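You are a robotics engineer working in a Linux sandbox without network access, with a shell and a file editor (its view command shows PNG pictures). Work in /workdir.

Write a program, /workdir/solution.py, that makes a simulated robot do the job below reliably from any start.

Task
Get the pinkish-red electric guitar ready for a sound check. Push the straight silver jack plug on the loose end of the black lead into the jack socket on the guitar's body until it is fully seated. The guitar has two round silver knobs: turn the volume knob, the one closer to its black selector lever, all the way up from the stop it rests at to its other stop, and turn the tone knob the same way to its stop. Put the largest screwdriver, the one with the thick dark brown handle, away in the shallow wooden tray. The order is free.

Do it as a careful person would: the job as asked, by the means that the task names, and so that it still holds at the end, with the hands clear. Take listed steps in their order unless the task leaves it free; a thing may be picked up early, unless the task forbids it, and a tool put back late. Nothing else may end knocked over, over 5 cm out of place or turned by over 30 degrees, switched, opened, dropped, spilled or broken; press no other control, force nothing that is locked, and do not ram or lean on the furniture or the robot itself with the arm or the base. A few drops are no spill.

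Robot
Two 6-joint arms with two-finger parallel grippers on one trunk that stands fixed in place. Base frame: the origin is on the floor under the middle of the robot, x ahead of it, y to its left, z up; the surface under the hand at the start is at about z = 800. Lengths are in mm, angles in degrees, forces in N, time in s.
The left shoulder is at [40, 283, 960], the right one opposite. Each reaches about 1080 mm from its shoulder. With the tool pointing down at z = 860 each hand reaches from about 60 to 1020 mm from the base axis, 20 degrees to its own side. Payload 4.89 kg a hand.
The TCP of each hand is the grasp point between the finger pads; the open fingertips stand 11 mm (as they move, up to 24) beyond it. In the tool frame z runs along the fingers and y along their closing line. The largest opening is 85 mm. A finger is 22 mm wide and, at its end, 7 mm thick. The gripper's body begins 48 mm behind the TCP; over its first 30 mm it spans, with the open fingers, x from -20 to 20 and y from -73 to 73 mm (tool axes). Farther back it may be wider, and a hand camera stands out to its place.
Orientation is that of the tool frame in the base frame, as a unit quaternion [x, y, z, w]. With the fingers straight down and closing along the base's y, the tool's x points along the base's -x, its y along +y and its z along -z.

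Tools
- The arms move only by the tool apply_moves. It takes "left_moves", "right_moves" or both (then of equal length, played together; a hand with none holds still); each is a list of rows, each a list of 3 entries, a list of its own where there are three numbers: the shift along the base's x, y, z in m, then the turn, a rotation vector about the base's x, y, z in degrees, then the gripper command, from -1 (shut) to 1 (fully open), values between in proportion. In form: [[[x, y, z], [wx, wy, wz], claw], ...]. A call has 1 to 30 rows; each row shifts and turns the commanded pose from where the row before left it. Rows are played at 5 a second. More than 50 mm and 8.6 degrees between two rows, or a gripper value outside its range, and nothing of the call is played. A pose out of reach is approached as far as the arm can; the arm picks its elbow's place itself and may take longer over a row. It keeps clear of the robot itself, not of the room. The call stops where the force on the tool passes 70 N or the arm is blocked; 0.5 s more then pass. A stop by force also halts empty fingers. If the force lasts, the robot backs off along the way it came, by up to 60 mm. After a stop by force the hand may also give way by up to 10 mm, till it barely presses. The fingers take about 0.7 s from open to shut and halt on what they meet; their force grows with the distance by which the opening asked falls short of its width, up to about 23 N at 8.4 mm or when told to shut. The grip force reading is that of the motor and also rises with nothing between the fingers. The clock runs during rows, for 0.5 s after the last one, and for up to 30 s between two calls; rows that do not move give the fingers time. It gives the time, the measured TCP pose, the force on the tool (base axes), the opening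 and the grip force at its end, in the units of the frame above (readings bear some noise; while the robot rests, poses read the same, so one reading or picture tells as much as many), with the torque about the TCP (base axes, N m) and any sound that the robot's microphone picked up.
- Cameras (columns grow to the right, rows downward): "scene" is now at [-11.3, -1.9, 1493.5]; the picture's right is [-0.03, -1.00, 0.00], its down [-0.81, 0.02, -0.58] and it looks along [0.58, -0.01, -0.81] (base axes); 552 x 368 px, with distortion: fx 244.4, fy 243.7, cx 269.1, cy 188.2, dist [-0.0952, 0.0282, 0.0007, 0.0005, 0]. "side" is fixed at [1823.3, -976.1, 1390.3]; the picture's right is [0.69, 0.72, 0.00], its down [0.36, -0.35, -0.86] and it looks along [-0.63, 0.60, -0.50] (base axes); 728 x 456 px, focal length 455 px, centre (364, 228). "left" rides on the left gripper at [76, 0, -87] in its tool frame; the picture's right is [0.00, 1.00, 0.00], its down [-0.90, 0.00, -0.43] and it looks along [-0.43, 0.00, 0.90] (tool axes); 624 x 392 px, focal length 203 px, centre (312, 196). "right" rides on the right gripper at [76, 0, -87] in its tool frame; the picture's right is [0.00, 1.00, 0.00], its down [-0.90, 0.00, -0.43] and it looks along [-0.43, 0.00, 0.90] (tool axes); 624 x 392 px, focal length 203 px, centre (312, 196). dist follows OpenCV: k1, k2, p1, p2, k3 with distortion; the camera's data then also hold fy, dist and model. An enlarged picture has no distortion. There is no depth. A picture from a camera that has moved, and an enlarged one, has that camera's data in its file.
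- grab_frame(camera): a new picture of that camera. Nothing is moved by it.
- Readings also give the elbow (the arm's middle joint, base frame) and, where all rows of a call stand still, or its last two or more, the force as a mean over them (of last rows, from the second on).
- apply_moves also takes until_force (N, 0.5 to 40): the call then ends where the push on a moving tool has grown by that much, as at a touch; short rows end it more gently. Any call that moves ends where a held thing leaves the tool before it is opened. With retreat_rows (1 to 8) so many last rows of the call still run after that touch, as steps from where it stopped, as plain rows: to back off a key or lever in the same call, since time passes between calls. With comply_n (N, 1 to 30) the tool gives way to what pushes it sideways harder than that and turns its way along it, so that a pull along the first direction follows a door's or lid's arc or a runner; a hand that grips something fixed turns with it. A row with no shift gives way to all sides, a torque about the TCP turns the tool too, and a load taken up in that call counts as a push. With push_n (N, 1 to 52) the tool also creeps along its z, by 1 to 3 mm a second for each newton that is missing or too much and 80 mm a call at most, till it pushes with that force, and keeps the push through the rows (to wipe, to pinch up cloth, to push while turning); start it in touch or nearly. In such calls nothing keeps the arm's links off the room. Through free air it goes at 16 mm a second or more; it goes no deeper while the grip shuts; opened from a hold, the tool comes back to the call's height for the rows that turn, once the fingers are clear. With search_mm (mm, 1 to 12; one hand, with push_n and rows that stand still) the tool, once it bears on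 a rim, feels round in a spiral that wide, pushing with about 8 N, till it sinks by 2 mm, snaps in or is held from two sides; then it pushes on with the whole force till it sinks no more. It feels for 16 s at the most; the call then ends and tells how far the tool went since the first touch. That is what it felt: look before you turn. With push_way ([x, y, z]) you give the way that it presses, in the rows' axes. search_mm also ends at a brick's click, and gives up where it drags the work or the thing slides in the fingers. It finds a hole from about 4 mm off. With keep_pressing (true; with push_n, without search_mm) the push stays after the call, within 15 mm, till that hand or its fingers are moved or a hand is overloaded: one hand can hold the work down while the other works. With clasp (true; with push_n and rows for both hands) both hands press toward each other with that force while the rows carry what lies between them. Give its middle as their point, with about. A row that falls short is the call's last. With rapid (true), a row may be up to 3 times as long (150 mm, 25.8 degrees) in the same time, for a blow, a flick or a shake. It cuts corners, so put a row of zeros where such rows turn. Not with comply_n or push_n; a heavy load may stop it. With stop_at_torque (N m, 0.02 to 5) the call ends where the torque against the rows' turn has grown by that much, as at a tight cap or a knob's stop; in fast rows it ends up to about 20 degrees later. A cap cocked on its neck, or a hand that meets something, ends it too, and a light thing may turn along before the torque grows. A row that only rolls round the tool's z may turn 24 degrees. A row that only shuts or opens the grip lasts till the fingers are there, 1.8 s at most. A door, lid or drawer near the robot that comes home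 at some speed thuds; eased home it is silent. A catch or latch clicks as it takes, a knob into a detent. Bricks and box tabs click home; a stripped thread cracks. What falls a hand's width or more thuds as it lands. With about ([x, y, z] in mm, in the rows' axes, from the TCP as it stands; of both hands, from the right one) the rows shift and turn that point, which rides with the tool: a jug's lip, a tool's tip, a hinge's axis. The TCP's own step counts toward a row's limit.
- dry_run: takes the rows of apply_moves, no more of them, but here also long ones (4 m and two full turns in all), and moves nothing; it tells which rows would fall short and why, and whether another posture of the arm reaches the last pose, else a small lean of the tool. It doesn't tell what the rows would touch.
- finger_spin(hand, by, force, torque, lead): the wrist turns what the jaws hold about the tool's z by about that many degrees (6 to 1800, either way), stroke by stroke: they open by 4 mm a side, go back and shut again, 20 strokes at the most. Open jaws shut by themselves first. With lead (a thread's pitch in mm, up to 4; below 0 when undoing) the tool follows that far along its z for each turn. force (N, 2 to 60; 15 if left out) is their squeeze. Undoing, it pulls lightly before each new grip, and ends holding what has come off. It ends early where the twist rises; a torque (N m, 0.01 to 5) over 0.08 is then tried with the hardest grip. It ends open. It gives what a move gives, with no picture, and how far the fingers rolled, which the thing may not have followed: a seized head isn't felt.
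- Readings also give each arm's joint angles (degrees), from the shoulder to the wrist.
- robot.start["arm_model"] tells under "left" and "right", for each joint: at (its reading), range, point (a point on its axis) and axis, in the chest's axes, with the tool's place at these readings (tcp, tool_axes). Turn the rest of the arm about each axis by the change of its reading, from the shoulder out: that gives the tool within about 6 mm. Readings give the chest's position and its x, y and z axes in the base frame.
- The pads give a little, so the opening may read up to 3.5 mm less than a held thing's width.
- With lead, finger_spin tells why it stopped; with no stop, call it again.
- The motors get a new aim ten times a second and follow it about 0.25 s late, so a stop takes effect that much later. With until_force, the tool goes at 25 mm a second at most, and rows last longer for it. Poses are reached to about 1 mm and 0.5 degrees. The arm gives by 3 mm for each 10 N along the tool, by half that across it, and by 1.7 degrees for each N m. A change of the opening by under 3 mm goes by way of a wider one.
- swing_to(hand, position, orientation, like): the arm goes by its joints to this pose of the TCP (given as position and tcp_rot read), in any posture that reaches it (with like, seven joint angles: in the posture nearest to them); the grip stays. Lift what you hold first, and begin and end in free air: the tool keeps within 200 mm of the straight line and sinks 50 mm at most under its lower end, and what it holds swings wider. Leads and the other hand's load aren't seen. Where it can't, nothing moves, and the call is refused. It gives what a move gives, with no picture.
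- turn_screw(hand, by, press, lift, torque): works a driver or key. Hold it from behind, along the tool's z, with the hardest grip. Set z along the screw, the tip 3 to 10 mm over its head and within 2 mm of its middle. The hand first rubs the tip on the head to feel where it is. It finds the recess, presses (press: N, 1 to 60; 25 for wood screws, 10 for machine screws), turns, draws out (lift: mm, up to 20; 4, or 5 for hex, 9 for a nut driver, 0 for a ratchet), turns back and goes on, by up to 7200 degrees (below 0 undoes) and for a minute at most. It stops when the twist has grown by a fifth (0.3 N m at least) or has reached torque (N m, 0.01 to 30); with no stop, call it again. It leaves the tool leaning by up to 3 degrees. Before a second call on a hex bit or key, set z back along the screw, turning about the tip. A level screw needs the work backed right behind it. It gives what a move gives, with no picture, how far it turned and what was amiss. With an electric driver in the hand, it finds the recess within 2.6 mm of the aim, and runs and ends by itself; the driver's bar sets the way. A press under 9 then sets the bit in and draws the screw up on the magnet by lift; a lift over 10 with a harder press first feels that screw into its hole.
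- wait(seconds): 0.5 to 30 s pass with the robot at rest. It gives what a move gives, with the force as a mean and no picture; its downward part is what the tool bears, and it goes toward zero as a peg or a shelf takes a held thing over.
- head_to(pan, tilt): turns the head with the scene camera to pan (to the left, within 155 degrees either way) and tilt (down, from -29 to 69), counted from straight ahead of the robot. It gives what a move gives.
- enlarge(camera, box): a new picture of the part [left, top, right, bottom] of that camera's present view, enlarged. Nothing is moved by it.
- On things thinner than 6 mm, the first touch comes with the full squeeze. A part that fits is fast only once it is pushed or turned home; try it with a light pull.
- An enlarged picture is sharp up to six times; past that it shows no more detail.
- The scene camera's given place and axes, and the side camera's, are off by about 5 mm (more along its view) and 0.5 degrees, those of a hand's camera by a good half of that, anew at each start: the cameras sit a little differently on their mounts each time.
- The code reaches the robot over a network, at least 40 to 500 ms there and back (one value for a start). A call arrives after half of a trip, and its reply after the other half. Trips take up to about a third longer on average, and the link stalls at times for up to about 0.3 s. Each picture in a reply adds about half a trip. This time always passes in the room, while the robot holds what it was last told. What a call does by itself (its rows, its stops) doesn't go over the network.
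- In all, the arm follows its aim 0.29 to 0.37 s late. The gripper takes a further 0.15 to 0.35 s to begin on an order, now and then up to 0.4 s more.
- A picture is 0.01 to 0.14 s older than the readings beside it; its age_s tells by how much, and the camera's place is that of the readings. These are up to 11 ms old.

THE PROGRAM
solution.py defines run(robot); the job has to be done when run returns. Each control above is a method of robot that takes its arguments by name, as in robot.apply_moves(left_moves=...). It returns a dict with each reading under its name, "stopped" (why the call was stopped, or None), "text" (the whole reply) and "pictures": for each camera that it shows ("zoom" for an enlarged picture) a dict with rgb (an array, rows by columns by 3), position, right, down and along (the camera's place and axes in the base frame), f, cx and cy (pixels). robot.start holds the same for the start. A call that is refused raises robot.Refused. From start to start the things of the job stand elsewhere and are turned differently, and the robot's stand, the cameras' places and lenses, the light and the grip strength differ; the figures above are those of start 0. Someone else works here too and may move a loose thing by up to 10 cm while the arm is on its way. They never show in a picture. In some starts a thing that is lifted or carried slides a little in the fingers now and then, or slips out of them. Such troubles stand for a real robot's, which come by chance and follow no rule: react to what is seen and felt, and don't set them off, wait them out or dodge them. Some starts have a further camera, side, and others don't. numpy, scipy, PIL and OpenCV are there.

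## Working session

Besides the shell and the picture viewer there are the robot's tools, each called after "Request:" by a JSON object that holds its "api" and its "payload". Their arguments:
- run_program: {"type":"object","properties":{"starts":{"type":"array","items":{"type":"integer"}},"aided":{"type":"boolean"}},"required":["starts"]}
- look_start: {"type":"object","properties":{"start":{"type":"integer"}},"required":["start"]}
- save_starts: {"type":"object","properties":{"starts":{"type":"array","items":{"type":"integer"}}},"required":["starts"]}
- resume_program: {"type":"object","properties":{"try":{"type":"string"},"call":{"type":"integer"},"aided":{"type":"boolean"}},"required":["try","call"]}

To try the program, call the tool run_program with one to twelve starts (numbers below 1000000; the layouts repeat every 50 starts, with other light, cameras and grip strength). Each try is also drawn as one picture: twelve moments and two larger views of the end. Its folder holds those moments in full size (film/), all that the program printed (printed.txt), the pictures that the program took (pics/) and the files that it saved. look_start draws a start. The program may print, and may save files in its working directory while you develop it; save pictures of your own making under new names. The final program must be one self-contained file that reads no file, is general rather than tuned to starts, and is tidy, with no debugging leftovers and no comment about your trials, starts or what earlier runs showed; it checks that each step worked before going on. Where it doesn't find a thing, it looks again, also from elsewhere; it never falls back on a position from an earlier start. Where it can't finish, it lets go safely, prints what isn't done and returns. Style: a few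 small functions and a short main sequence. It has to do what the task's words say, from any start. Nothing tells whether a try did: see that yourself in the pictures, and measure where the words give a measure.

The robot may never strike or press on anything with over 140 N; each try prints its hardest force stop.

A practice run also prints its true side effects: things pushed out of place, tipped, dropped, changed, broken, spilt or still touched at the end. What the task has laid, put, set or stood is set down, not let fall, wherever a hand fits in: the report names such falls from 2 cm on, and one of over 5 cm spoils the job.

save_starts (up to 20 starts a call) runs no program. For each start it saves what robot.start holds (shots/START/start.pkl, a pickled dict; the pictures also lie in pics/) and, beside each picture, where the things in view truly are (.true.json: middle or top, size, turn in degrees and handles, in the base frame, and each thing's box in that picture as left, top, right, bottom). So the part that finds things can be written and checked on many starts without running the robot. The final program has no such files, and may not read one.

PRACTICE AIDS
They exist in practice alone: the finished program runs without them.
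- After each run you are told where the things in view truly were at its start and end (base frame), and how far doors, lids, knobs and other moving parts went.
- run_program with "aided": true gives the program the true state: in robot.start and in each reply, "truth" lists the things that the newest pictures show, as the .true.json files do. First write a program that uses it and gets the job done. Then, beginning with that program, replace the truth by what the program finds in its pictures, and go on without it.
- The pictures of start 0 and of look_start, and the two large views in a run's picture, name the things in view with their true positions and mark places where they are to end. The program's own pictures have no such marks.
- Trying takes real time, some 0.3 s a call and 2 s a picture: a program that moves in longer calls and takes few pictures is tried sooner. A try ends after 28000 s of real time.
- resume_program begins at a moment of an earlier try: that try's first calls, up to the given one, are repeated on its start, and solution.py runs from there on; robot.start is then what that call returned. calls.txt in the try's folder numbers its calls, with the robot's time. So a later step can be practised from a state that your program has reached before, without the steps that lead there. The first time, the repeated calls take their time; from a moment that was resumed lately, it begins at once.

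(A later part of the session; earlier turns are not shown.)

Request:
{"api": "run_program", "payload": {"starts": [35,36,37,38,39,40,41,42,43,44]}}

```text
start 35: the program ran to its end; ended at 488 s after 208 calls; force stops 0; side effects: none; picture: runs/022_start35/film.png
truly, at the start (base frame, mm): straight jack plug middle [602.0, -350.0, 806.0], turned -90.0 degrees; electric guitar middle [1116.0, -148.0, 829.0], turned -30.0 degrees; guitar volume knob middle [748.0, -49.0, 853.0], turned to 0.0 degrees (shut 0.0, open 300.0); guitar tone knob middle [720.0, -33.0, 853.0], turned to 150.0 degrees (shut 0.0, open 300.0); large screwdriver middle [870.0, -268.0, 817.0], turned 24.0 degrees; parts tray top [453.0, 414.0, 804.0], turned -163.0 degrees; parts tray middle [453.0, 414.0, 820.0], turned -163.0 degrees; hex key middle [396.0, 436.0, 806.0], turned -160.0 degrees
truly, at the end (base frame, mm): straight jack plug middle [695.0, -21.0, 856.0], turned -85.0 degrees; electric guitar middle [1116.0, -148.0, 829.0], turned -30.0 degrees; guitar volume knob middle [748.0, -49.0, 853.0], turned to 300.0 degrees (shut 0.0, open 300.0); guitar tone knob middle [720.0, -33.0, 853.0], turned to 300.0 degrees (shut 0.0, open 300.0); large screwdriver middle [449.0, 417.0, 821.0], turned 108.0 degrees; parts tray top [453.0, 414.0, 804.0], turned -163.0 degrees; parts tray middle [453.0, 414.0, 820.0], turned -163.0 degrees; hex key middle [396.0, 436.0, 806.0], turned -160.0 degrees; sanding block middle [680.0, 710.0, 815.0], turned -10.0 degrees; ash test board middle [740.0, 570.0, 821.0], turned 0.0 degrees; volume pot on its jig middle [720.0, -720.0, 816.0], turned -90.0 degrees; narrow slotted bit middle [712.0, -448.0, 807.0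], turned -107.0 degrees; pickup spring middle [473.0, 291.0, 806.0], turned -91.0 degrees; small cross-head bit middle [726.0, -453.0, 807.0], turned -107.0 degrees; bit case middle [740.0, -459.0, 809.0], turned -107.0 degrees; wide slotted bit middle [741.0, -457.0, 807.0], turned -107.0 degrees
truly, parts that move: guitar volume knob turns from 0 (shut) to 300 (open) degrees: 0 at the start, 0 to 300 on the way, 300 at the end; guitar tone knob turns from 0 (shut) to 300 (open) degrees: 150 at the start, 150 to 300 on the way, 300 at the end; bit case clasp turns from 90 (shut) to 0 (open) degrees: -0 at the start, -0 to -0 on the way, -0 at the end; diagonal pliers handle turns from 0 (shut) to -24 (open) degrees: 0 at the start, 0 to 0 on the way, 0 at the end; bit case lid turns from 180 (shut) to 0 (open) degrees: 0 at the start, 0 to 0 on the way, 0 at the end; tuner key slides from 0 (shut) to 2 (open) mm: -0 at the start, -0 to -0 on the way, -0 at the end; pickup selector switch turns from -28 (shut) to 28 (open) degrees: -28 at the start, -28 to -28 on the way, -28 at the end; neck pickup slides from -3 (shut) to 2 (open) mm: -0 at the start, -0 to -0 on the way, -0 at the end
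Ready for the sound check.

start 36: the program ran to its end; ended at 412 s after 181 calls; force stops 0; side effects: none; picture: runs/022_start36/film.png
truly, at the start (base frame, mm): straight jack plug middle [602.0, -400.0, 806.0], turned -90.0 degrees; electric guitar middle [1116.0, -198.0, 829.0], turned -30.0 degrees; guitar volume knob middle [748.0, -99.0, 853.0], turned to 0.0 degrees (shut 0.0, open 300.0); guitar tone knob middle [720.0, -83.0, 853.0], turned to 150.0 degrees (shut 0.0, open 300.0); large screwdriver middle [870.0, -318.0, 817.0], turned 24.0 degrees; parts tray top [492.0, 238.0, 804.0], turned -179.0 degrees; parts tray middle [492.0, 238.0, 820.0], turned -179.0 degrees; hex key middle [443.0, 275.0, 806.0], turned -176.0 degrees; narrow slotted bit middle [712.0, -498.0, 807.0], turned -107.0 degrees; small cross-head bit middle [726.0, -503.0, 807.0], turned -107.0 degrees; bit case clasp middle [774.0, -398.0, 815.0], turned to -0.0 degrees (shut 90.0, open 0.0); bit case lid middle [761.0, -441.0, 805.0], turned to 0.0 degrees (shut 180.0, open 0.0); wide slotted bit middle [741.0, -507.0, 807.0], turned -107.0 degrees; bit case middle [740.0, -509.0, 809.0], turned -107.0 degrees; large cross-head bit middle [755.0, -511.0, 807.0], turned -107.0 degrees
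truly, at the end (base frame, mm): straight jack plug middle [695.0, -70.0, 856.0], turned -86.0 degrees; electric guitar middle [1115.0, -198.0, 829.0], turned -30.0 degrees; guitar volume knob middle [747.0, -99.0, 853.0], turned to 300.0 degrees (shut 0.0, open 300.0); guitar tone knob middle [719.0, -83.0, 853.0], turned to 300.0 degrees (shut 0.0, open 300.0); large screwdriver middle [491.0, 241.0, 821.0], turned 92.0 degrees; parts tray top [492.0, 238.0, 804.0], turned -179.0 degrees; sanding block middle [680.0, 660.0, 815.0], turned -10.0 degrees; narrow slotted bit middle [712.0, -498.0, 807.0], turned -107.0 degrees; ash test board middle [740.0, 520.0, 821.0], turned 0.0 degrees; small cross-head bit middle [726.0, -503.0, 807.0], turned -107.0 degrees; bit case middle [740.0, -509.0, 809.0], turned -107.0 degrees; wide slotted bit middle [741.0, -507.0, 807.0], turned -107.0 degrees; volume pot on its jig middle [720.0, -770.0, 816.0], turned -90.0 degrees; large cross-head bit middle [755.0, -511.0, 807.0], turned -107.0 degrees; hex bit middle [769.0, -516.0, 807.0], turned -107.0 degrees; hex key middle [443.0, 275.0, 806.0], turned -176.0 degrees
truly, parts that move: guitar volume knob turns from 0 (shut) to 300 (open) degrees: 0 at the start, 0 to 300 on the way, 300 at the end; guitar tone knob turns from 0 (shut) to 300 (open) degrees: 150 at the start, 150 to 300 on the way, 300 at the end; bit case clasp turns from 90 (shut) to 0 (open) degrees: -0 at the start, -0 to -0 on the way, -0 at the end; bit case lid turns from 180 (shut) to 0 (open) degrees: 0 at the start, 0 to 0 on the way, 0 at the end; diagonal pliers handle turns from 0 (shut) to -24 (open) degrees: 0 at the start, 0 to 0 on the way, 0 at the end; tuner key slides from 0 (shut)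 to 2 (open) mm: -0 at the start, -0 to -0 on the way, -0 at the end; pickup selector switch turns from -28 (shut) to 28 (open) degrees: -28 at the start, -28 to -28 on the way, -28 at the end; neck pickup slides from -3 (shut) to 2 (open) mm: -0 at the start, -0 to -0 on the way, -0 at the end
Ready for the sound check.

start 37: the program ran to its end; ended at 399 s after 178 calls; force stops 0; side effects: none; picture: runs/022_start37/film.png
truly, at the start (base frame, mm): straight jack plug middle [602.0, -350.0, 806.0], turned -90.0 degrees; electric guitar middle [1116.0, -148.0, 829.0], turned -30.0 degrees; guitar volume knob middle [748.0, -49.0, 853.0], turned to 0.0 degrees (shut 0.0, open 300.0); guitar tone knob middle [720.0, -33.0, 853.0], turned to 150.0 degrees (shut 0.0, open 300.0); large screwdriver middle [870.0, -268.0, 817.0], turned 24.0 degrees; parts tray top [463.0, 286.0, 804.0], turned 170.0 degrees; parts tray middle [463.0, 286.0, 820.0], turned 170.0 degrees; hex key middle [422.0, 332.0, 806.0], turned 173.0 degrees; bit case clasp middle [774.0, -348.0, 815.0], turned to -0.0 degrees (shut 90.0, open 0.0); narrow slotted bit middle [712.0, -448.0, 807.0], turned -107.0 degrees; pickup selector switch middle [778.0, -63.0, 858.0], turned to -28.0 degrees (shut -28.0, open 28.0); bit case lid middle [761.0, -391.0, 805.0], turned to 0.0 degrees (shut 180.0, open 0.0); small cross-head bit middle [726.0, -453.0, 807.0], turned -107.0 degrees; wide slotted bit middle [740.0, -457.0, 807.0], turned -107.0 degrees; bit case middle [740.0, -459.0, 809.0], turned -107.0 degrees; large cross-head bit middle [755.0, -462.0, 807.0], turned -107.0 degrees
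truly, at the end (base frame, mm): straight jack plug middle [694.0, -21.0, 856.0], turned -88.0 degrees; electric guitar middle [1115.0, -148.0, 829.0], turned -30.0 degrees; guitar volume knob middle [747.0, -49.0, 853.0], turned to 300.0 degrees (shut 0.0, open 300.0); guitar tone knob middle [719.0, -33.0, 853.0], turned to 300.0 degrees (shut 0.0, open 300.0); large screwdriver middle [467.0, 285.0, 821.0], turned 81.0 degrees; parts tray top [463.0, 286.0, 804.0], turned 170.0 degrees; sanding block middle [680.0, 710.0, 815.0], turned -10.0 degrees; ash test board middle [740.0, 570.0, 821.0], turned 0.0 degrees; hex key middle [422.0, 332.0, 806.0], turned 173.0 degrees; volume pot on its jig middle [720.0, -720.0, 816.0], turned -90.0 degrees; narrow slotted bit middle [712.0, -448.0, 807.0], turned -107.0 degrees; parts tray middle [463.0, 286.0, 820.0], turned 170.0 degrees; small cross-head bit middle [726.0, -453.0, 807.0], turned -107.0 degrees; bit case middle [740.0, -459.0, 809.0], turned -107.0 degrees; wide slotted bit middle [741.0, -457.0, 807.0], turned -107.0 degrees; large cross-head bit middle [755.0, -461.0, 807.0], turned -107.0 degrees
truly, parts that move: guitar volume knob turns from 0 (shut) to 300 (open) degrees: 0 at the start, 0 to 300 on the way, 300 at the end; guitar tone knob turns from 0 (shut) to 300 (open) degrees: 150 at the start, 150 to 300 on the way, 300 at the end; bit case clasp turns from 90 (shut) to 0 (open) degrees: -0 at the start, -0 to -0 on the way, -0 at the end; pickup selector switch turns from -28 (shut) to 28 (open) degrees: -28 at the start, -28 to -28 on the way, -28 at the end; bit case lid turns from 180 (shut) to 0 (open) degrees: 0 at the start, 0 to 0 on the way, 0 at the end; diagonal pliers handle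 turns from 0 (shut) to -24 (open) degrees: 0 at the start, 0 to 0 on the way, 0 at the end; tuner key slides from 0 (shut) to 2 (open) mm: -0 at the start, -0 to -0 on the way, -0 at the end; neck pickup slides from -3 (shut) to 2 (open) mm: -0 at the start, -0 to -0 on the way, -0 at the end
Ready for the sound check.

start 38: the program ran to its end; ended at 448 s after 196 calls; force stops 0; side effects: none; picture: runs/022_start38/film.png
truly, at the start (base frame, mm): straight jack plug middle [602.0, -350.0, 806.0], turned -90.0 degrees; electric guitar middle [1116.0, -148.0, 829.0], turned -30.0 degrees; guitar volume knob middle [748.0, -49.0, 853.0], turned to 0.0 degrees (shut 0.0, open 300.0); guitar tone knob middle [720.0, -33.0, 853.0], turned to 150.0 degrees (shut 0.0, open 300.0); large screwdriver middle [870.0, -268.0, 817.0], turned 24.0 degrees; parts tray top [456.0, 443.0, 804.0], turned 155.0 degrees; parts tray middle [456.0, 443.0, 820.0], turned 155.0 degrees; pickup selector switch middle [778.0, -63.0, 858.0], turned to -28.0 degrees (shut -28.0, open 28.0); bit case clasp middle [774.0, -348.0, 815.0], turned to -0.0 degrees (shut 90.0, open 0.0); ash test board middle [740.0, 570.0, 821.0], turned 0.0 degrees; hex key middle [429.0, 498.0, 806.0], turned 158.0 degrees; narrow slotted bit middle [712.0, -448.0, 807.0], turned -107.0 degrees; bit case lid middle [761.0, -391.0, 805.0], turned to 0.0 degrees (shut 180.0, open 0.0); bit case middle [740.0, -459.0, 809.0], turned -107.0 degrees
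truly, at the end (base frame, mm): straight jack plug middle [695.0, -21.0, 856.0], turned -88.0 degrees; electric guitar middle [1116.0, -148.0, 829.0], turned -30.0 degrees; guitar volume knob middle [748.0, -49.0, 853.0], turned to 300.0 degrees (shut 0.0, open 300.0); guitar tone knob middle [720.0, -33.0, 853.0], turned to 300.0 degrees (shut 0.0, open 300.0); large screwdriver middle [455.0, 445.0, 821.0], turned 66.0 degrees; parts tray top [456.0, 443.0, 804.0], turned 155.0 degrees; hex key middle [429.0, 498.0, 806.0], turned 158.0 degrees; parts tray middle [456.0, 443.0, 820.0], turned 155.0 degrees; sanding block middle [680.0, 710.0, 815.0], turned -10.0 degrees; pickup spring middle [389.0, 339.0, 806.0], turned -133.0 degrees; ash test board middle [740.0, 570.0, 821.0], turned 0.0 degrees; volume pot on its jig middle [720.0, -720.0, 816.0], turned -90.0 degrees; narrow slotted bit middle [712.0, -448.0, 807.0], turned -107.0 degrees; small cross-head bit middle [726.0, -453.0, 807.0], turned -107.0 degrees; bit case middle [740.0, -459.0, 809.0], turned -107.0 degrees; wide slotted bit middle [740.0, -457.0, 807.0], turned -107.0 degrees
truly, parts that move: guitar volume knob turns from 0 (shut) to 300 (open) degrees: 0 at the start, 0 to 300 on the way, 300 at the end; guitar tone knob turns from 0 (shut) to 300 (open) degrees: 150 at the start, 149.9 to 300 on the way, 300 at the end; pickup selector switch turns from -28 (shut) to 28 (open) degrees: -28 at the start, -28 to -28 on the way, -28 at the end; bit case clasp turns from 90 (shut) to 0 (open) degrees: -0 at the start, -0 to -0 on the way, -0 at the end; bit case lid turns from 180 (shut) to 0 (open) degrees: 0 at the start, 0 to 0 on the way, 0 at the end; diagonal pliers handle turns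 from 0 (shut) to -24 (open) degrees: 0 at the start, 0 to 0 on the way, 0 at the end; neck pickup slides from -3 (shut) to 2 (open) mm: -0 at the start, -0 to -0 on the way, -0 at the end; tuner key slides from 0 (shut) to 2 (open) mm: -0 at the start, -0 to -0 on the way, -0 at the end
Ready for the sound check.

start 39: the program ran to its end; ended at 428 s after 181 calls; force stops 0; side effects: none; picture: runs/022_start39/film.png
truly, at the start (base frame, mm): straight jack plug middle [602.0, -300.0, 806.0], turned -90.0 degrees; electric guitar middle [1116.0, -98.0, 829.0], turned -30.0 degrees; guitar volume knob middle [748.0, 1.0, 853.0], turned to 0.0 degrees (shut 0.0, open 300.0); guitar tone knob middle [720.0, 17.0, 853.0], turned to 150.0 degrees (shut 0.0, open 300.0); large screwdriver middle [870.0, -218.0, 817.0], turned 24.0 degrees; parts tray top [501.0, 247.0, 804.0], turned 180.0 degrees; parts tray middle [501.0, 247.0, 820.0], turned 180.0 degrees; narrow slotted bit middle [712.0, -398.0, 807.0], turned -107.0 degrees; bit case clasp middle [774.0, -298.0, 815.0], turned to -0.0 degrees (shut 90.0, open 0.0); small cross-head bit middle [726.0, -403.0, 807.0], turned -107.0 degrees; bit case lid middle [761.0, -341.0, 805.0], turned to 0.0 degrees (shut 180.0, open 0.0); hex key middle [453.0, 285.0, 806.0], turned -177.0 degrees; wide slotted bit middle [741.0, -407.0, 807.0], turned -107.0 degrees; bit case middle [740.0, -409.0, 809.0], turned -107.0 degrees; large cross-head bit middle [755.0, -412.0, 807.0], turned -107.0 degrees; hex bit middle [769.0, -416.0, 807.0], turned -107.0 degrees
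truly, at the end (base frame, mm): straight jack plug middle [695.0, 30.0, 856.0], turned -77.0 degrees; electric guitar middle [1115.0, -98.0, 829.0], turned -30.0 degrees; guitar volume knob middle [747.0, 2.0, 853.0], turned to 300.0 degrees (shut 0.0, open 300.0); guitar tone knob middle [719.0, 18.0, 853.0], turned to 300.0 degrees (shut 0.0, open 300.0); large screwdriver middle [504.0, 255.0, 821.0], turned 89.0 degrees; parts tray top [501.0, 247.0, 804.0], turned 180.0 degrees; sanding block middle [680.0, 760.0, 815.0], turned -10.0 degrees; volume pot on its jig middle [720.0, -670.0, 816.0], turned -90.0 degrees; ash test board middle [740.0, 620.0, 821.0], turned 0.0 degrees; hex key middle [453.0, 285.0, 806.0], turned -177.0 degrees; narrow slotted bit middle [712.0, -398.0, 807.0], turned -107.0 degrees
truly, parts that move: guitar volume knob turns from 0 (shut) to 300 (open) degrees: 0 at the start, 0 to 300 on the way, 300 at the end; guitar tone knob turns from 0 (shut) to 300 (open) degrees: 150 at the start, 150 to 300 on the way, 300 at the end; bit case clasp turns from 90 (shut) to 0 (open) degrees: -0 at the start, -0 to -0 on the way, -0 at the end; bit case lid turns from 180 (shut) to 0 (open) degrees: 0 at the start, 0 to 0 on the way, 0 at the end; diagonal pliers handle turns from 0 (shut) to -24 (open) degrees: 0 at the start, 0 to 0 on the way, 0 at the end; tuner key slides from 0 (shut) to 2 (open) mm: -0 at the start, -0 to -0 on the way, -0 at the end; pickup selector switch turns from -28 (shut) to 28 (open) degrees: -28 at the start, -28 to -28 on the way, -28 at the end; neck pickup slides from -3 (shut) to 2 (open) mm: -0 at the start, -0 to -0 on the way, -0 at the end
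Ready for the sound check.

start 40: the program ran to its end; ended at 509 s after 200 calls; force stops 0; side effects: none; picture: runs/022_start40/film.png
truly, at the start (base frame, mm): straight jack plug middle [652.0, -350.0, 806.0], turned -90.0 degrees; electric guitar middle [1166.0, -148.0, 829.0], turned -30.0 degrees; guitar volume knob middle [798.0, -49.0, 853.0], turned to 0.0 degrees (shut 0.0, open 300.0); guitar tone knob middle [770.0, -33.0, 853.0], turned to 150.0 degrees (shut 0.0, open 300.0); large screwdriver middle [920.0, -268.0, 817.0], turned 24.0 degrees; parts tray top [580.0, 375.0, 804.0], turned -93.0 degrees; narrow slotted bit middle [762.0, -448.0, 807.0], turned -107.0 degrees; small cross-head bit middle [776.0, -453.0, 807.0], turned -107.0 degrees; bit case clasp middle [824.0, -348.0, 815.0], turned to -0.0 degrees (shut 90.0, open 0.0); bit case lid middle [811.0, -391.0, 805.0], turned to 0.0 degrees (shut 180.0, open 0.0); wide slotted bit middle [790.0, -457.0, 807.0], turned -107.0 degrees; bit case middle [790.0, -459.0, 809.0], turned -107.0 degrees; large cross-head bit middle [805.0, -462.0, 807.0], turned -107.0 degrees; hex bit middle [819.0, -466.0, 807.0], turned -107.0 degrees; diagonal pliers middle [892.0, -328.0, 805.0], turned -131.0 degrees; diagonal pliers handle middle [910.0, -357.0, 805.0], turned to 0.0 degrees (shut 0.0, open -24.0)
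truly, at the end (base frame, mm): straight jack plug middle [744.0, -21.0, 856.0], turned -88.0 degrees; electric guitar middle [1165.0, -148.0, 829.0], turned -30.0 degrees; guitar volume knob middle [797.0, -49.0, 853.0], turned to 300.0 degrees (shut 0.0, open 300.0); guitar tone knob middle [769.0, -33.0, 853.0], turned to 300.0 degrees (shut 0.0, open 300.0); large screwdriver middle [582.0, 381.0, 821.0], turned -2.0 degrees; parts tray top [580.0, 375.0, 804.0], turned -93.0 degrees; parts tray middle [580.0, 375.0, 820.0], turned -93.0 degrees; sanding block middle [730.0, 710.0, 815.0], turned -10.0 degrees; hex key middle [540.0, 329.0, 806.0], turned -90.0 degrees; ash test board middle [790.0, 570.0, 821.0], turned 0.0 degrees; volume pot on its jig middle [770.0, -720.0, 816.0], turned -90.0 degrees
truly, parts that move: guitar volume knob turns from 0 (shut) to 300 (open) degrees: 0 at the start, 0 to 300 on the way, 300 at the end; guitar tone knob turns from 0 (shut) to 300 (open) degrees: 150 at the start, 150 to 300 on the way, 300 at the end; bit case clasp turns from 90 (shut) to 0 (open) degrees: -0 at the start, -0 to -0 on the way, -0 at the end; bit case lid turns from 180 (shut) to 0 (open) degrees: 0 at the start, 0 to 0 on the way, 0 at the end; diagonal pliers handle turns from 0 (shut) to -24 (open) degrees: 0 at the start, 0 to 0 on the way, 0 at the end; pickup selector switch turns from -28 (shut) to 28 (open) degrees: -28 at the start, -28 to -28 on the way, -28 at the end; tuner key slides from 0 (shut) to 2 (open) mm: -0 at the start, -0 to -0 on the way, -0 at the end; neck pickup slides from -3 (shut) to 2 (open) mm: -0 at the start, -0 to -0 on the way, -0 at the end
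Ready for the sound check.

start 41: the program ran to its end; ended at 392 s after 182 calls; force stops 0; side effects: none; picture: runs/022_start41/film.png
truly, at the start (base frame, mm): straight jack plug middle [602.0, -350.0, 806.0], turned -90.0 degrees; electric guitar middle [1116.0, -148.0, 829.0], turned -30.0 degrees; guitar volume knob middle [748.0, -49.0, 853.0], turned to 0.0 degrees (shut 0.0, open 300.0); guitar tone knob middle [720.0, -33.0, 853.0], turned to 150.0 degrees (shut 0.0, open 300.0); large screwdriver middle [870.0, -268.0, 817.0], turned 24.0 degrees; parts tray top [483.0, 148.0, 804.0], turned 8.0 degrees; hex key middle [536.0, 117.0, 806.0], turned 11.0 degrees; parts tray middle [483.0, 148.0, 820.0], turned 8.0 degrees; pickup selector switch middle [778.0, -63.0, 858.0], turned to -28.0 degrees (shut -28.0, open 28.0); narrow slotted bit middle [712.0, -448.0, 807.0], turned -107.0 degrees; small cross-head bit middle [726.0, -453.0, 807.0], turned -107.0 degrees; wide slotted bit middle [740.0, -457.0, 807.0], turned -107.0 degrees; bit case middle [740.0, -459.0, 809.0], turned -107.0 degrees; bit case lid middle [761.0, -391.0, 805.0], turned to 0.0 degrees (shut 180.0, open 0.0); large cross-head bit middle [755.0, -462.0, 807.0], turned -107.0 degrees; bit case clasp middle [774.0, -348.0, 815.0], turned to -0.0 degrees (shut 90.0, open 0.0)
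truly, at the end (base frame, mm): straight jack plug middle [695.0, -21.0, 856.0], turned -85.0 degrees; electric guitar middle [1116.0, -148.0, 829.0], turned -30.0 degrees; guitar volume knob middle [747.0, -49.0, 853.0], turned to 300.0 degrees (shut 0.0, open 300.0); guitar tone knob middle [720.0, -33.0, 853.0], turned to 300.0 degrees (shut 0.0, open 300.0); large screwdriver middle [484.0, 142.0, 821.0], turned 98.0 degrees; parts tray top [483.0, 148.0, 804.0], turned 8.0 degrees; sanding block middle [680.0, 710.0, 815.0], turned -10.0 degrees; ash test board middle [740.0, 570.0, 821.0], turned 0.0 degrees; volume pot on its jig middle [720.0, -720.0, 816.0], turned -90.0 degrees; narrow slotted bit middle [712.0, -448.0, 807.0], turned -107.0 degrees; small cross-head bit middle [726.0, -453.0, 807.0], turned -107.0 degrees; bit case middle [740.0, -459.0, 809.0], turned -107.0 degrees; wide slotted bit middle [740.0, -457.0, 807.0], turned -107.0 degrees; large cross-head bit middle [755.0, -462.0, 807.0], turned -107.0 degrees
truly, parts that move: guitar volume knob turns from 0 (shut) to 300 (open) degrees: 0 at the start, 0 to 300 on the way, 300 at the end; guitar tone knob turns from 0 (shut) to 300 (open) degrees: 150 at the start, 141.7 to 300 on the way, 300 at the end; pickup selector switch turns from -28 (shut) to 28 (open) degrees: -28 at the start, -28 to -28 on the way, -28 at the end; bit case lid turns from 180 (shut) to 0 (open) degrees: 0 at the start, 0 to 0 on the way, 0 at the end; bit case clasp turns from 90 (shut) to 0 (open) degrees: -0 at the start, -0 to -0 on the way, -0 at the end; diagonal pliers handle turns from 0 (shut) to -24 (open) degrees: 0 at the start, 0 to 0 on the way, 0 at the end; tuner key slides from 0 (shut)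 to 2 (open) mm: -0 at the start, -0 to -0 on the way, -0 at the end; neck pickup slides from -3 (shut) to 2 (open) mm: -0 at the start, -0 to -0 on the way, -0 at the end
Ready for the sound check.

start 42: the program ran to its end; ended at 410 s after 178 calls; force stops 0; side effects: none; picture: runs/022_start42/film.png
truly, at the start (base frame, mm): straight jack plug middle [652.0, -350.0, 806.0], turned -90.0 degrees; electric guitar middle [1166.0, -148.0, 829.0], turned -30.0 degrees; guitar volume knob middle [798.0, -49.0, 853.0], turned to 0.0 degrees (shut 0.0, open 300.0); guitar tone knob middle [770.0, -33.0, 853.0], turned to 150.0 degrees (shut 0.0, open 300.0); large screwdriver middle [920.0, -268.0, 817.0], turned 24.0 degrees; parts tray top [498.0, 180.0, 804.0], turned -160.0 degrees; parts tray middle [498.0, 180.0, 820.0], turned -160.0 degrees; hex key middle [440.0, 199.0, 806.0], turned -157.0 degrees
truly, at the end (base frame, mm): straight jack plug middle [744.0, -21.0, 856.0], turned -89.0 degrees; electric guitar middle [1165.0, -148.0, 829.0], turned -30.0 degrees; guitar volume knob middle [797.0, -49.0, 853.0], turned to 300.0 degrees (shut 0.0, open 300.0); guitar tone knob middle [769.0, -33.0, 853.0], turned to 300.0 degrees (shut 0.0, open 300.0); large screwdriver middle [498.0, 184.0, 821.0], turned 111.0 degrees; parts tray top [498.0, 180.0, 804.0], turned -160.0 degrees; sanding block middle [730.0, 710.0, 815.0], turned -10.0 degrees; ash test board middle [790.0, 570.0, 821.0], turned 0.0 degrees; volume pot on its jig middle [770.0, -720.0, 816.0], turned -90.0 degrees
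truly, parts that move: guitar volume knob turns from 0 (shut) to 300 (open) degrees: 0 at the start, 0 to 300 on the way, 300 at the end; guitar tone knob turns from 0 (shut) to 300 (open) degrees: 150 at the start, 150 to 300 on the way, 300 at the end; bit case clasp turns from 90 (shut) to 0 (open) degrees: -0 at the start, -0 to -0 on the way, -0 at the end; diagonal pliers handle turns from 0 (shut) to -24 (open) degrees: 0 at the start, 0 to 0 on the way, 0 at the end; bit case lid turns from 180 (shut) to 0 (open) degrees: 0 at the start, 0 to 0 on the way, 0 at the end; tuner key slides from 0 (shut) to 2 (open) mm: -0 at the start, -0 to -0 on the way, -0 at the end; pickup selector switch turns from -28 (shut) to 28 (open) degrees: -28 at the start, -28 to -28 on the way, -28 at the end; neck pickup slides from -3 (shut) to 2 (open) mm: -0 at the start, -0 to -0 on the way, -0 at the end
Ready for the sound check.

start 43: the program ran to its end; ended at 418 s after 183 calls; force stops 0; side effects: none; picture: runs/022_start43/film.png
truly, at the start (base frame, mm): straight jack plug middle [602.0, -350.0, 806.0], turned -90.0 degrees; electric guitar middle [1116.0, -148.0, 829.0], turned -30.0 degrees; guitar volume knob middle [748.0, -49.0, 853.0], turned to 0.0 degrees (shut 0.0, open 300.0); guitar tone knob middle [720.0, -33.0, 853.0], turned to 150.0 degrees (shut 0.0, open 300.0); large screwdriver middle [870.0, -268.0, 817.0], turned 24.0 degrees; parts tray top [466.0, 227.0, 804.0], turned 16.0 degrees; hex key middle [523.0, 204.0, 806.0], turned 19.0 degrees; parts tray middle [466.0, 227.0, 820.0], turned 16.0 degrees; narrow slotted bit middle [712.0, -448.0, 807.0], turned -107.0 degrees; small cross-head bit middle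 [726.0, -453.0, 807.0], turned -107.0 degrees; wide slotted bit middle [740.0, -457.0, 807.0], turned -107.0 degrees; bit case middle [740.0, -459.0, 809.0], turned -107.0 degrees; bit case lid middle [761.0, -391.0, 805.0], turned to 0.0 degrees (shut 180.0, open 0.0); bit case clasp middle [774.0, -348.0, 815.0], turned to -0.0 degrees (shut 90.0, open 0.0); large cross-head bit middle [755.0, -462.0, 807.0], turned -107.0 degrees; hex bit middle [769.0, -466.0, 807.0], turned -107.0 degrees
truly, at the end (base frame, mm): straight jack plug middle [695.0, -21.0, 856.0], turned -86.0 degrees; electric guitar middle [1116.0, -148.0, 829.0], turned -30.0 degrees; guitar volume knob middle [747.0, -49.0, 853.0], turned to 300.0 degrees (shut 0.0, open 300.0); guitar tone knob middle [720.0, -33.0, 853.0], turned to 300.0 degrees (shut 0.0, open 300.0); large screwdriver middle [468.0, 228.0, 821.0], turned 108.0 degrees; parts tray top [466.0, 227.0, 804.0], turned 16.0 degrees; sanding block middle [680.0, 710.0, 815.0], turned -10.0 degrees; ash test board middle [740.0, 570.0, 821.0], turned 0.0 degrees; volume pot on its jig middle [720.0, -720.0, 816.0], turned -90.0 degrees; narrow slotted bit middle [712.0, -448.0, 807.0], turned -107.0 degrees; small cross-head bit middle [726.0, -453.0, 807.0], turned -107.0 degrees; bit case middle [740.0, -459.0, 809.0], turned -107.0 degrees; wide slotted bit middle [740.0, -457.0, 807.0], turned -107.0 degrees; large cross-head bit middle [755.0, -462.0, 807.0], turned -107.0 degrees
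truly, parts that move: guitar volume knob turns from 0 (shut) to 300 (open) degrees: 0 at the start, 0 to 300 on the way, 300 at the end; guitar tone knob turns from 0 (shut) to 300 (open) degrees: 150 at the start, 148.4 to 300 on the way, 300 at the end; bit case lid turns from 180 (shut) to 0 (open) degrees: 0 at the start, 0 to 0 on the way, 0 at the end; bit case clasp turns from 90 (shut) to 0 (open) degrees: -0 at the start, -0 to -0 on the way, -0 at the end; pickup selector switch turns from -28 (shut) to 28 (open) degrees: -28 at the start, -28 to -28 on the way, -28 at the end; diagonal pliers handle turns from 0 (shut) to -24 (open) degrees: 0 at the start, 0 to 0 on the way, 0 at the end; tuner key slides from 0 (shut) to 2 (open) mm: -0 at the start, -0 to -0 on the way, -0 at the end; neck pickup slides from -3 (shut) to 2 (open) mm: -0 at the start, -0 to -0 on the way, -0 at the end
Ready for the sound check.

start 44: the program ran to its end; ended at 444 s after 194 calls; force stops 0; side effects: none; picture: runs/022_start44/film.png
truly, at the start (base frame, mm): straight jack plug middle [602.0, -400.0, 806.0], turned -90.0 degrees; electric guitar middle [1116.0, -198.0, 829.0], turned -30.0 degrees; guitar volume knob middle [748.0, -99.0, 853.0], turned to 0.0 degrees (shut 0.0, open 300.0); guitar tone knob middle [720.0, -83.0, 853.0], turned to 150.0 degrees (shut 0.0, open 300.0); large screwdriver middle [870.0, -318.0, 817.0], turned 24.0 degrees; parts tray top [456.0, 151.0, 804.0], turned 16.0 degrees; narrow slotted bit middle [712.0, -498.0, 807.0], turned -107.0 degrees; parts tray middle [456.0, 151.0, 820.0], turned 16.0 degrees; hex key middle [512.0, 128.0, 806.0], turned 19.0 degrees; small cross-head bit middle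 [726.0, -503.0, 807.0], turned -107.0 degrees; bit case clasp middle [774.0, -398.0, 815.0], turned to -0.0 degrees (shut 90.0, open 0.0); wide slotted bit middle [740.0, -507.0, 807.0], turned -107.0 degrees; bit case lid middle [761.0, -441.0, 805.0], turned to 0.0 degrees (shut 180.0, open 0.0); bit case middle [740.0, -509.0, 809.0], turned -107.0 degrees; large cross-head bit middle [755.0, -512.0, 807.0], turned -107.0 degrees; hex bit middle [769.0, -516.0, 807.0], turned -107.0 degrees
truly, at the end (base frame, mm): straight jack plug middle [695.0, -70.0, 856.0], turned -82.0 degrees; electric guitar middle [1116.0, -198.0, 829.0], turned -30.0 degrees; guitar volume knob middle [748.0, -99.0, 853.0], turned to 300.0 degrees (shut 0.0, open 300.0); guitar tone knob middle [720.0, -83.0, 853.0], turned to 300.0 degrees (shut 0.0, open 300.0); large screwdriver middle [460.0, 144.0, 821.0], turned 109.0 degrees; parts tray top [456.0, 151.0, 804.0], turned 16.0 degrees; sanding block middle [680.0, 660.0, 815.0], turned -10.0 degrees; narrow slotted bit middle [712.0, -498.0, 807.0], turned -107.0 degrees; ash test board middle [740.0, 520.0, 821.0], turned 0.0 degrees; small cross-head bit middle [726.0, -503.0, 807.0], turned -107.0 degrees; bit case middle [740.0, -509.0, 809.0], turned -107.0 degrees; wide slotted bit middle [740.0, -507.0, 807.0], turned -107.0 degrees; volume pot on its jig middle [720.0, -770.0, 816.0], turned -90.0 degrees; large cross-head bit middle [755.0, -512.0, 807.0], turned -107.0 degrees; hex bit middle [769.0, -516.0, 807.0], turned -107.0 degrees; yellow felt pad middle [770.0, 740.0, 823.0], turned -90.0 degrees
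truly, parts that move: guitar volume knob turns from 0 (shut) to 300 (open) degrees: 0 at the start, 0 to 300 on the way, 300 at the end; guitar tone knob turns from 0 (shut) to 300 (open) degrees: 150 at the start, 150 to 300 on the way, 300 at the end; bit case clasp turns from 90 (shut) to 0 (open) degrees: -0 at the start, -0 to -0 on the way, -0 at the end; bit case lid turns from 180 (shut) to 0 (open) degrees: 0 at the start, 0 to 0 on the way, 0 at the end; diagonal pliers handle turns from 0 (shut) to -24 (open) degrees: 0 at the start, 0 to 0 on the way, 0 at the end; tuner key slides from 0 (shut) to 2 (open) mm: -0 at the start, -0 to -0 on the way, -0 at the end; pickup selector switch turns from -28 (shut) to 28 (open) degrees: -28 at the start, -28 to -28 on the way, -28 at the end; neck pickup slides from -3 (shut) to 2 (open) mm: -0 at the start, -0 to -0 on the way, -0 at the end
Ready for the sound check.
```

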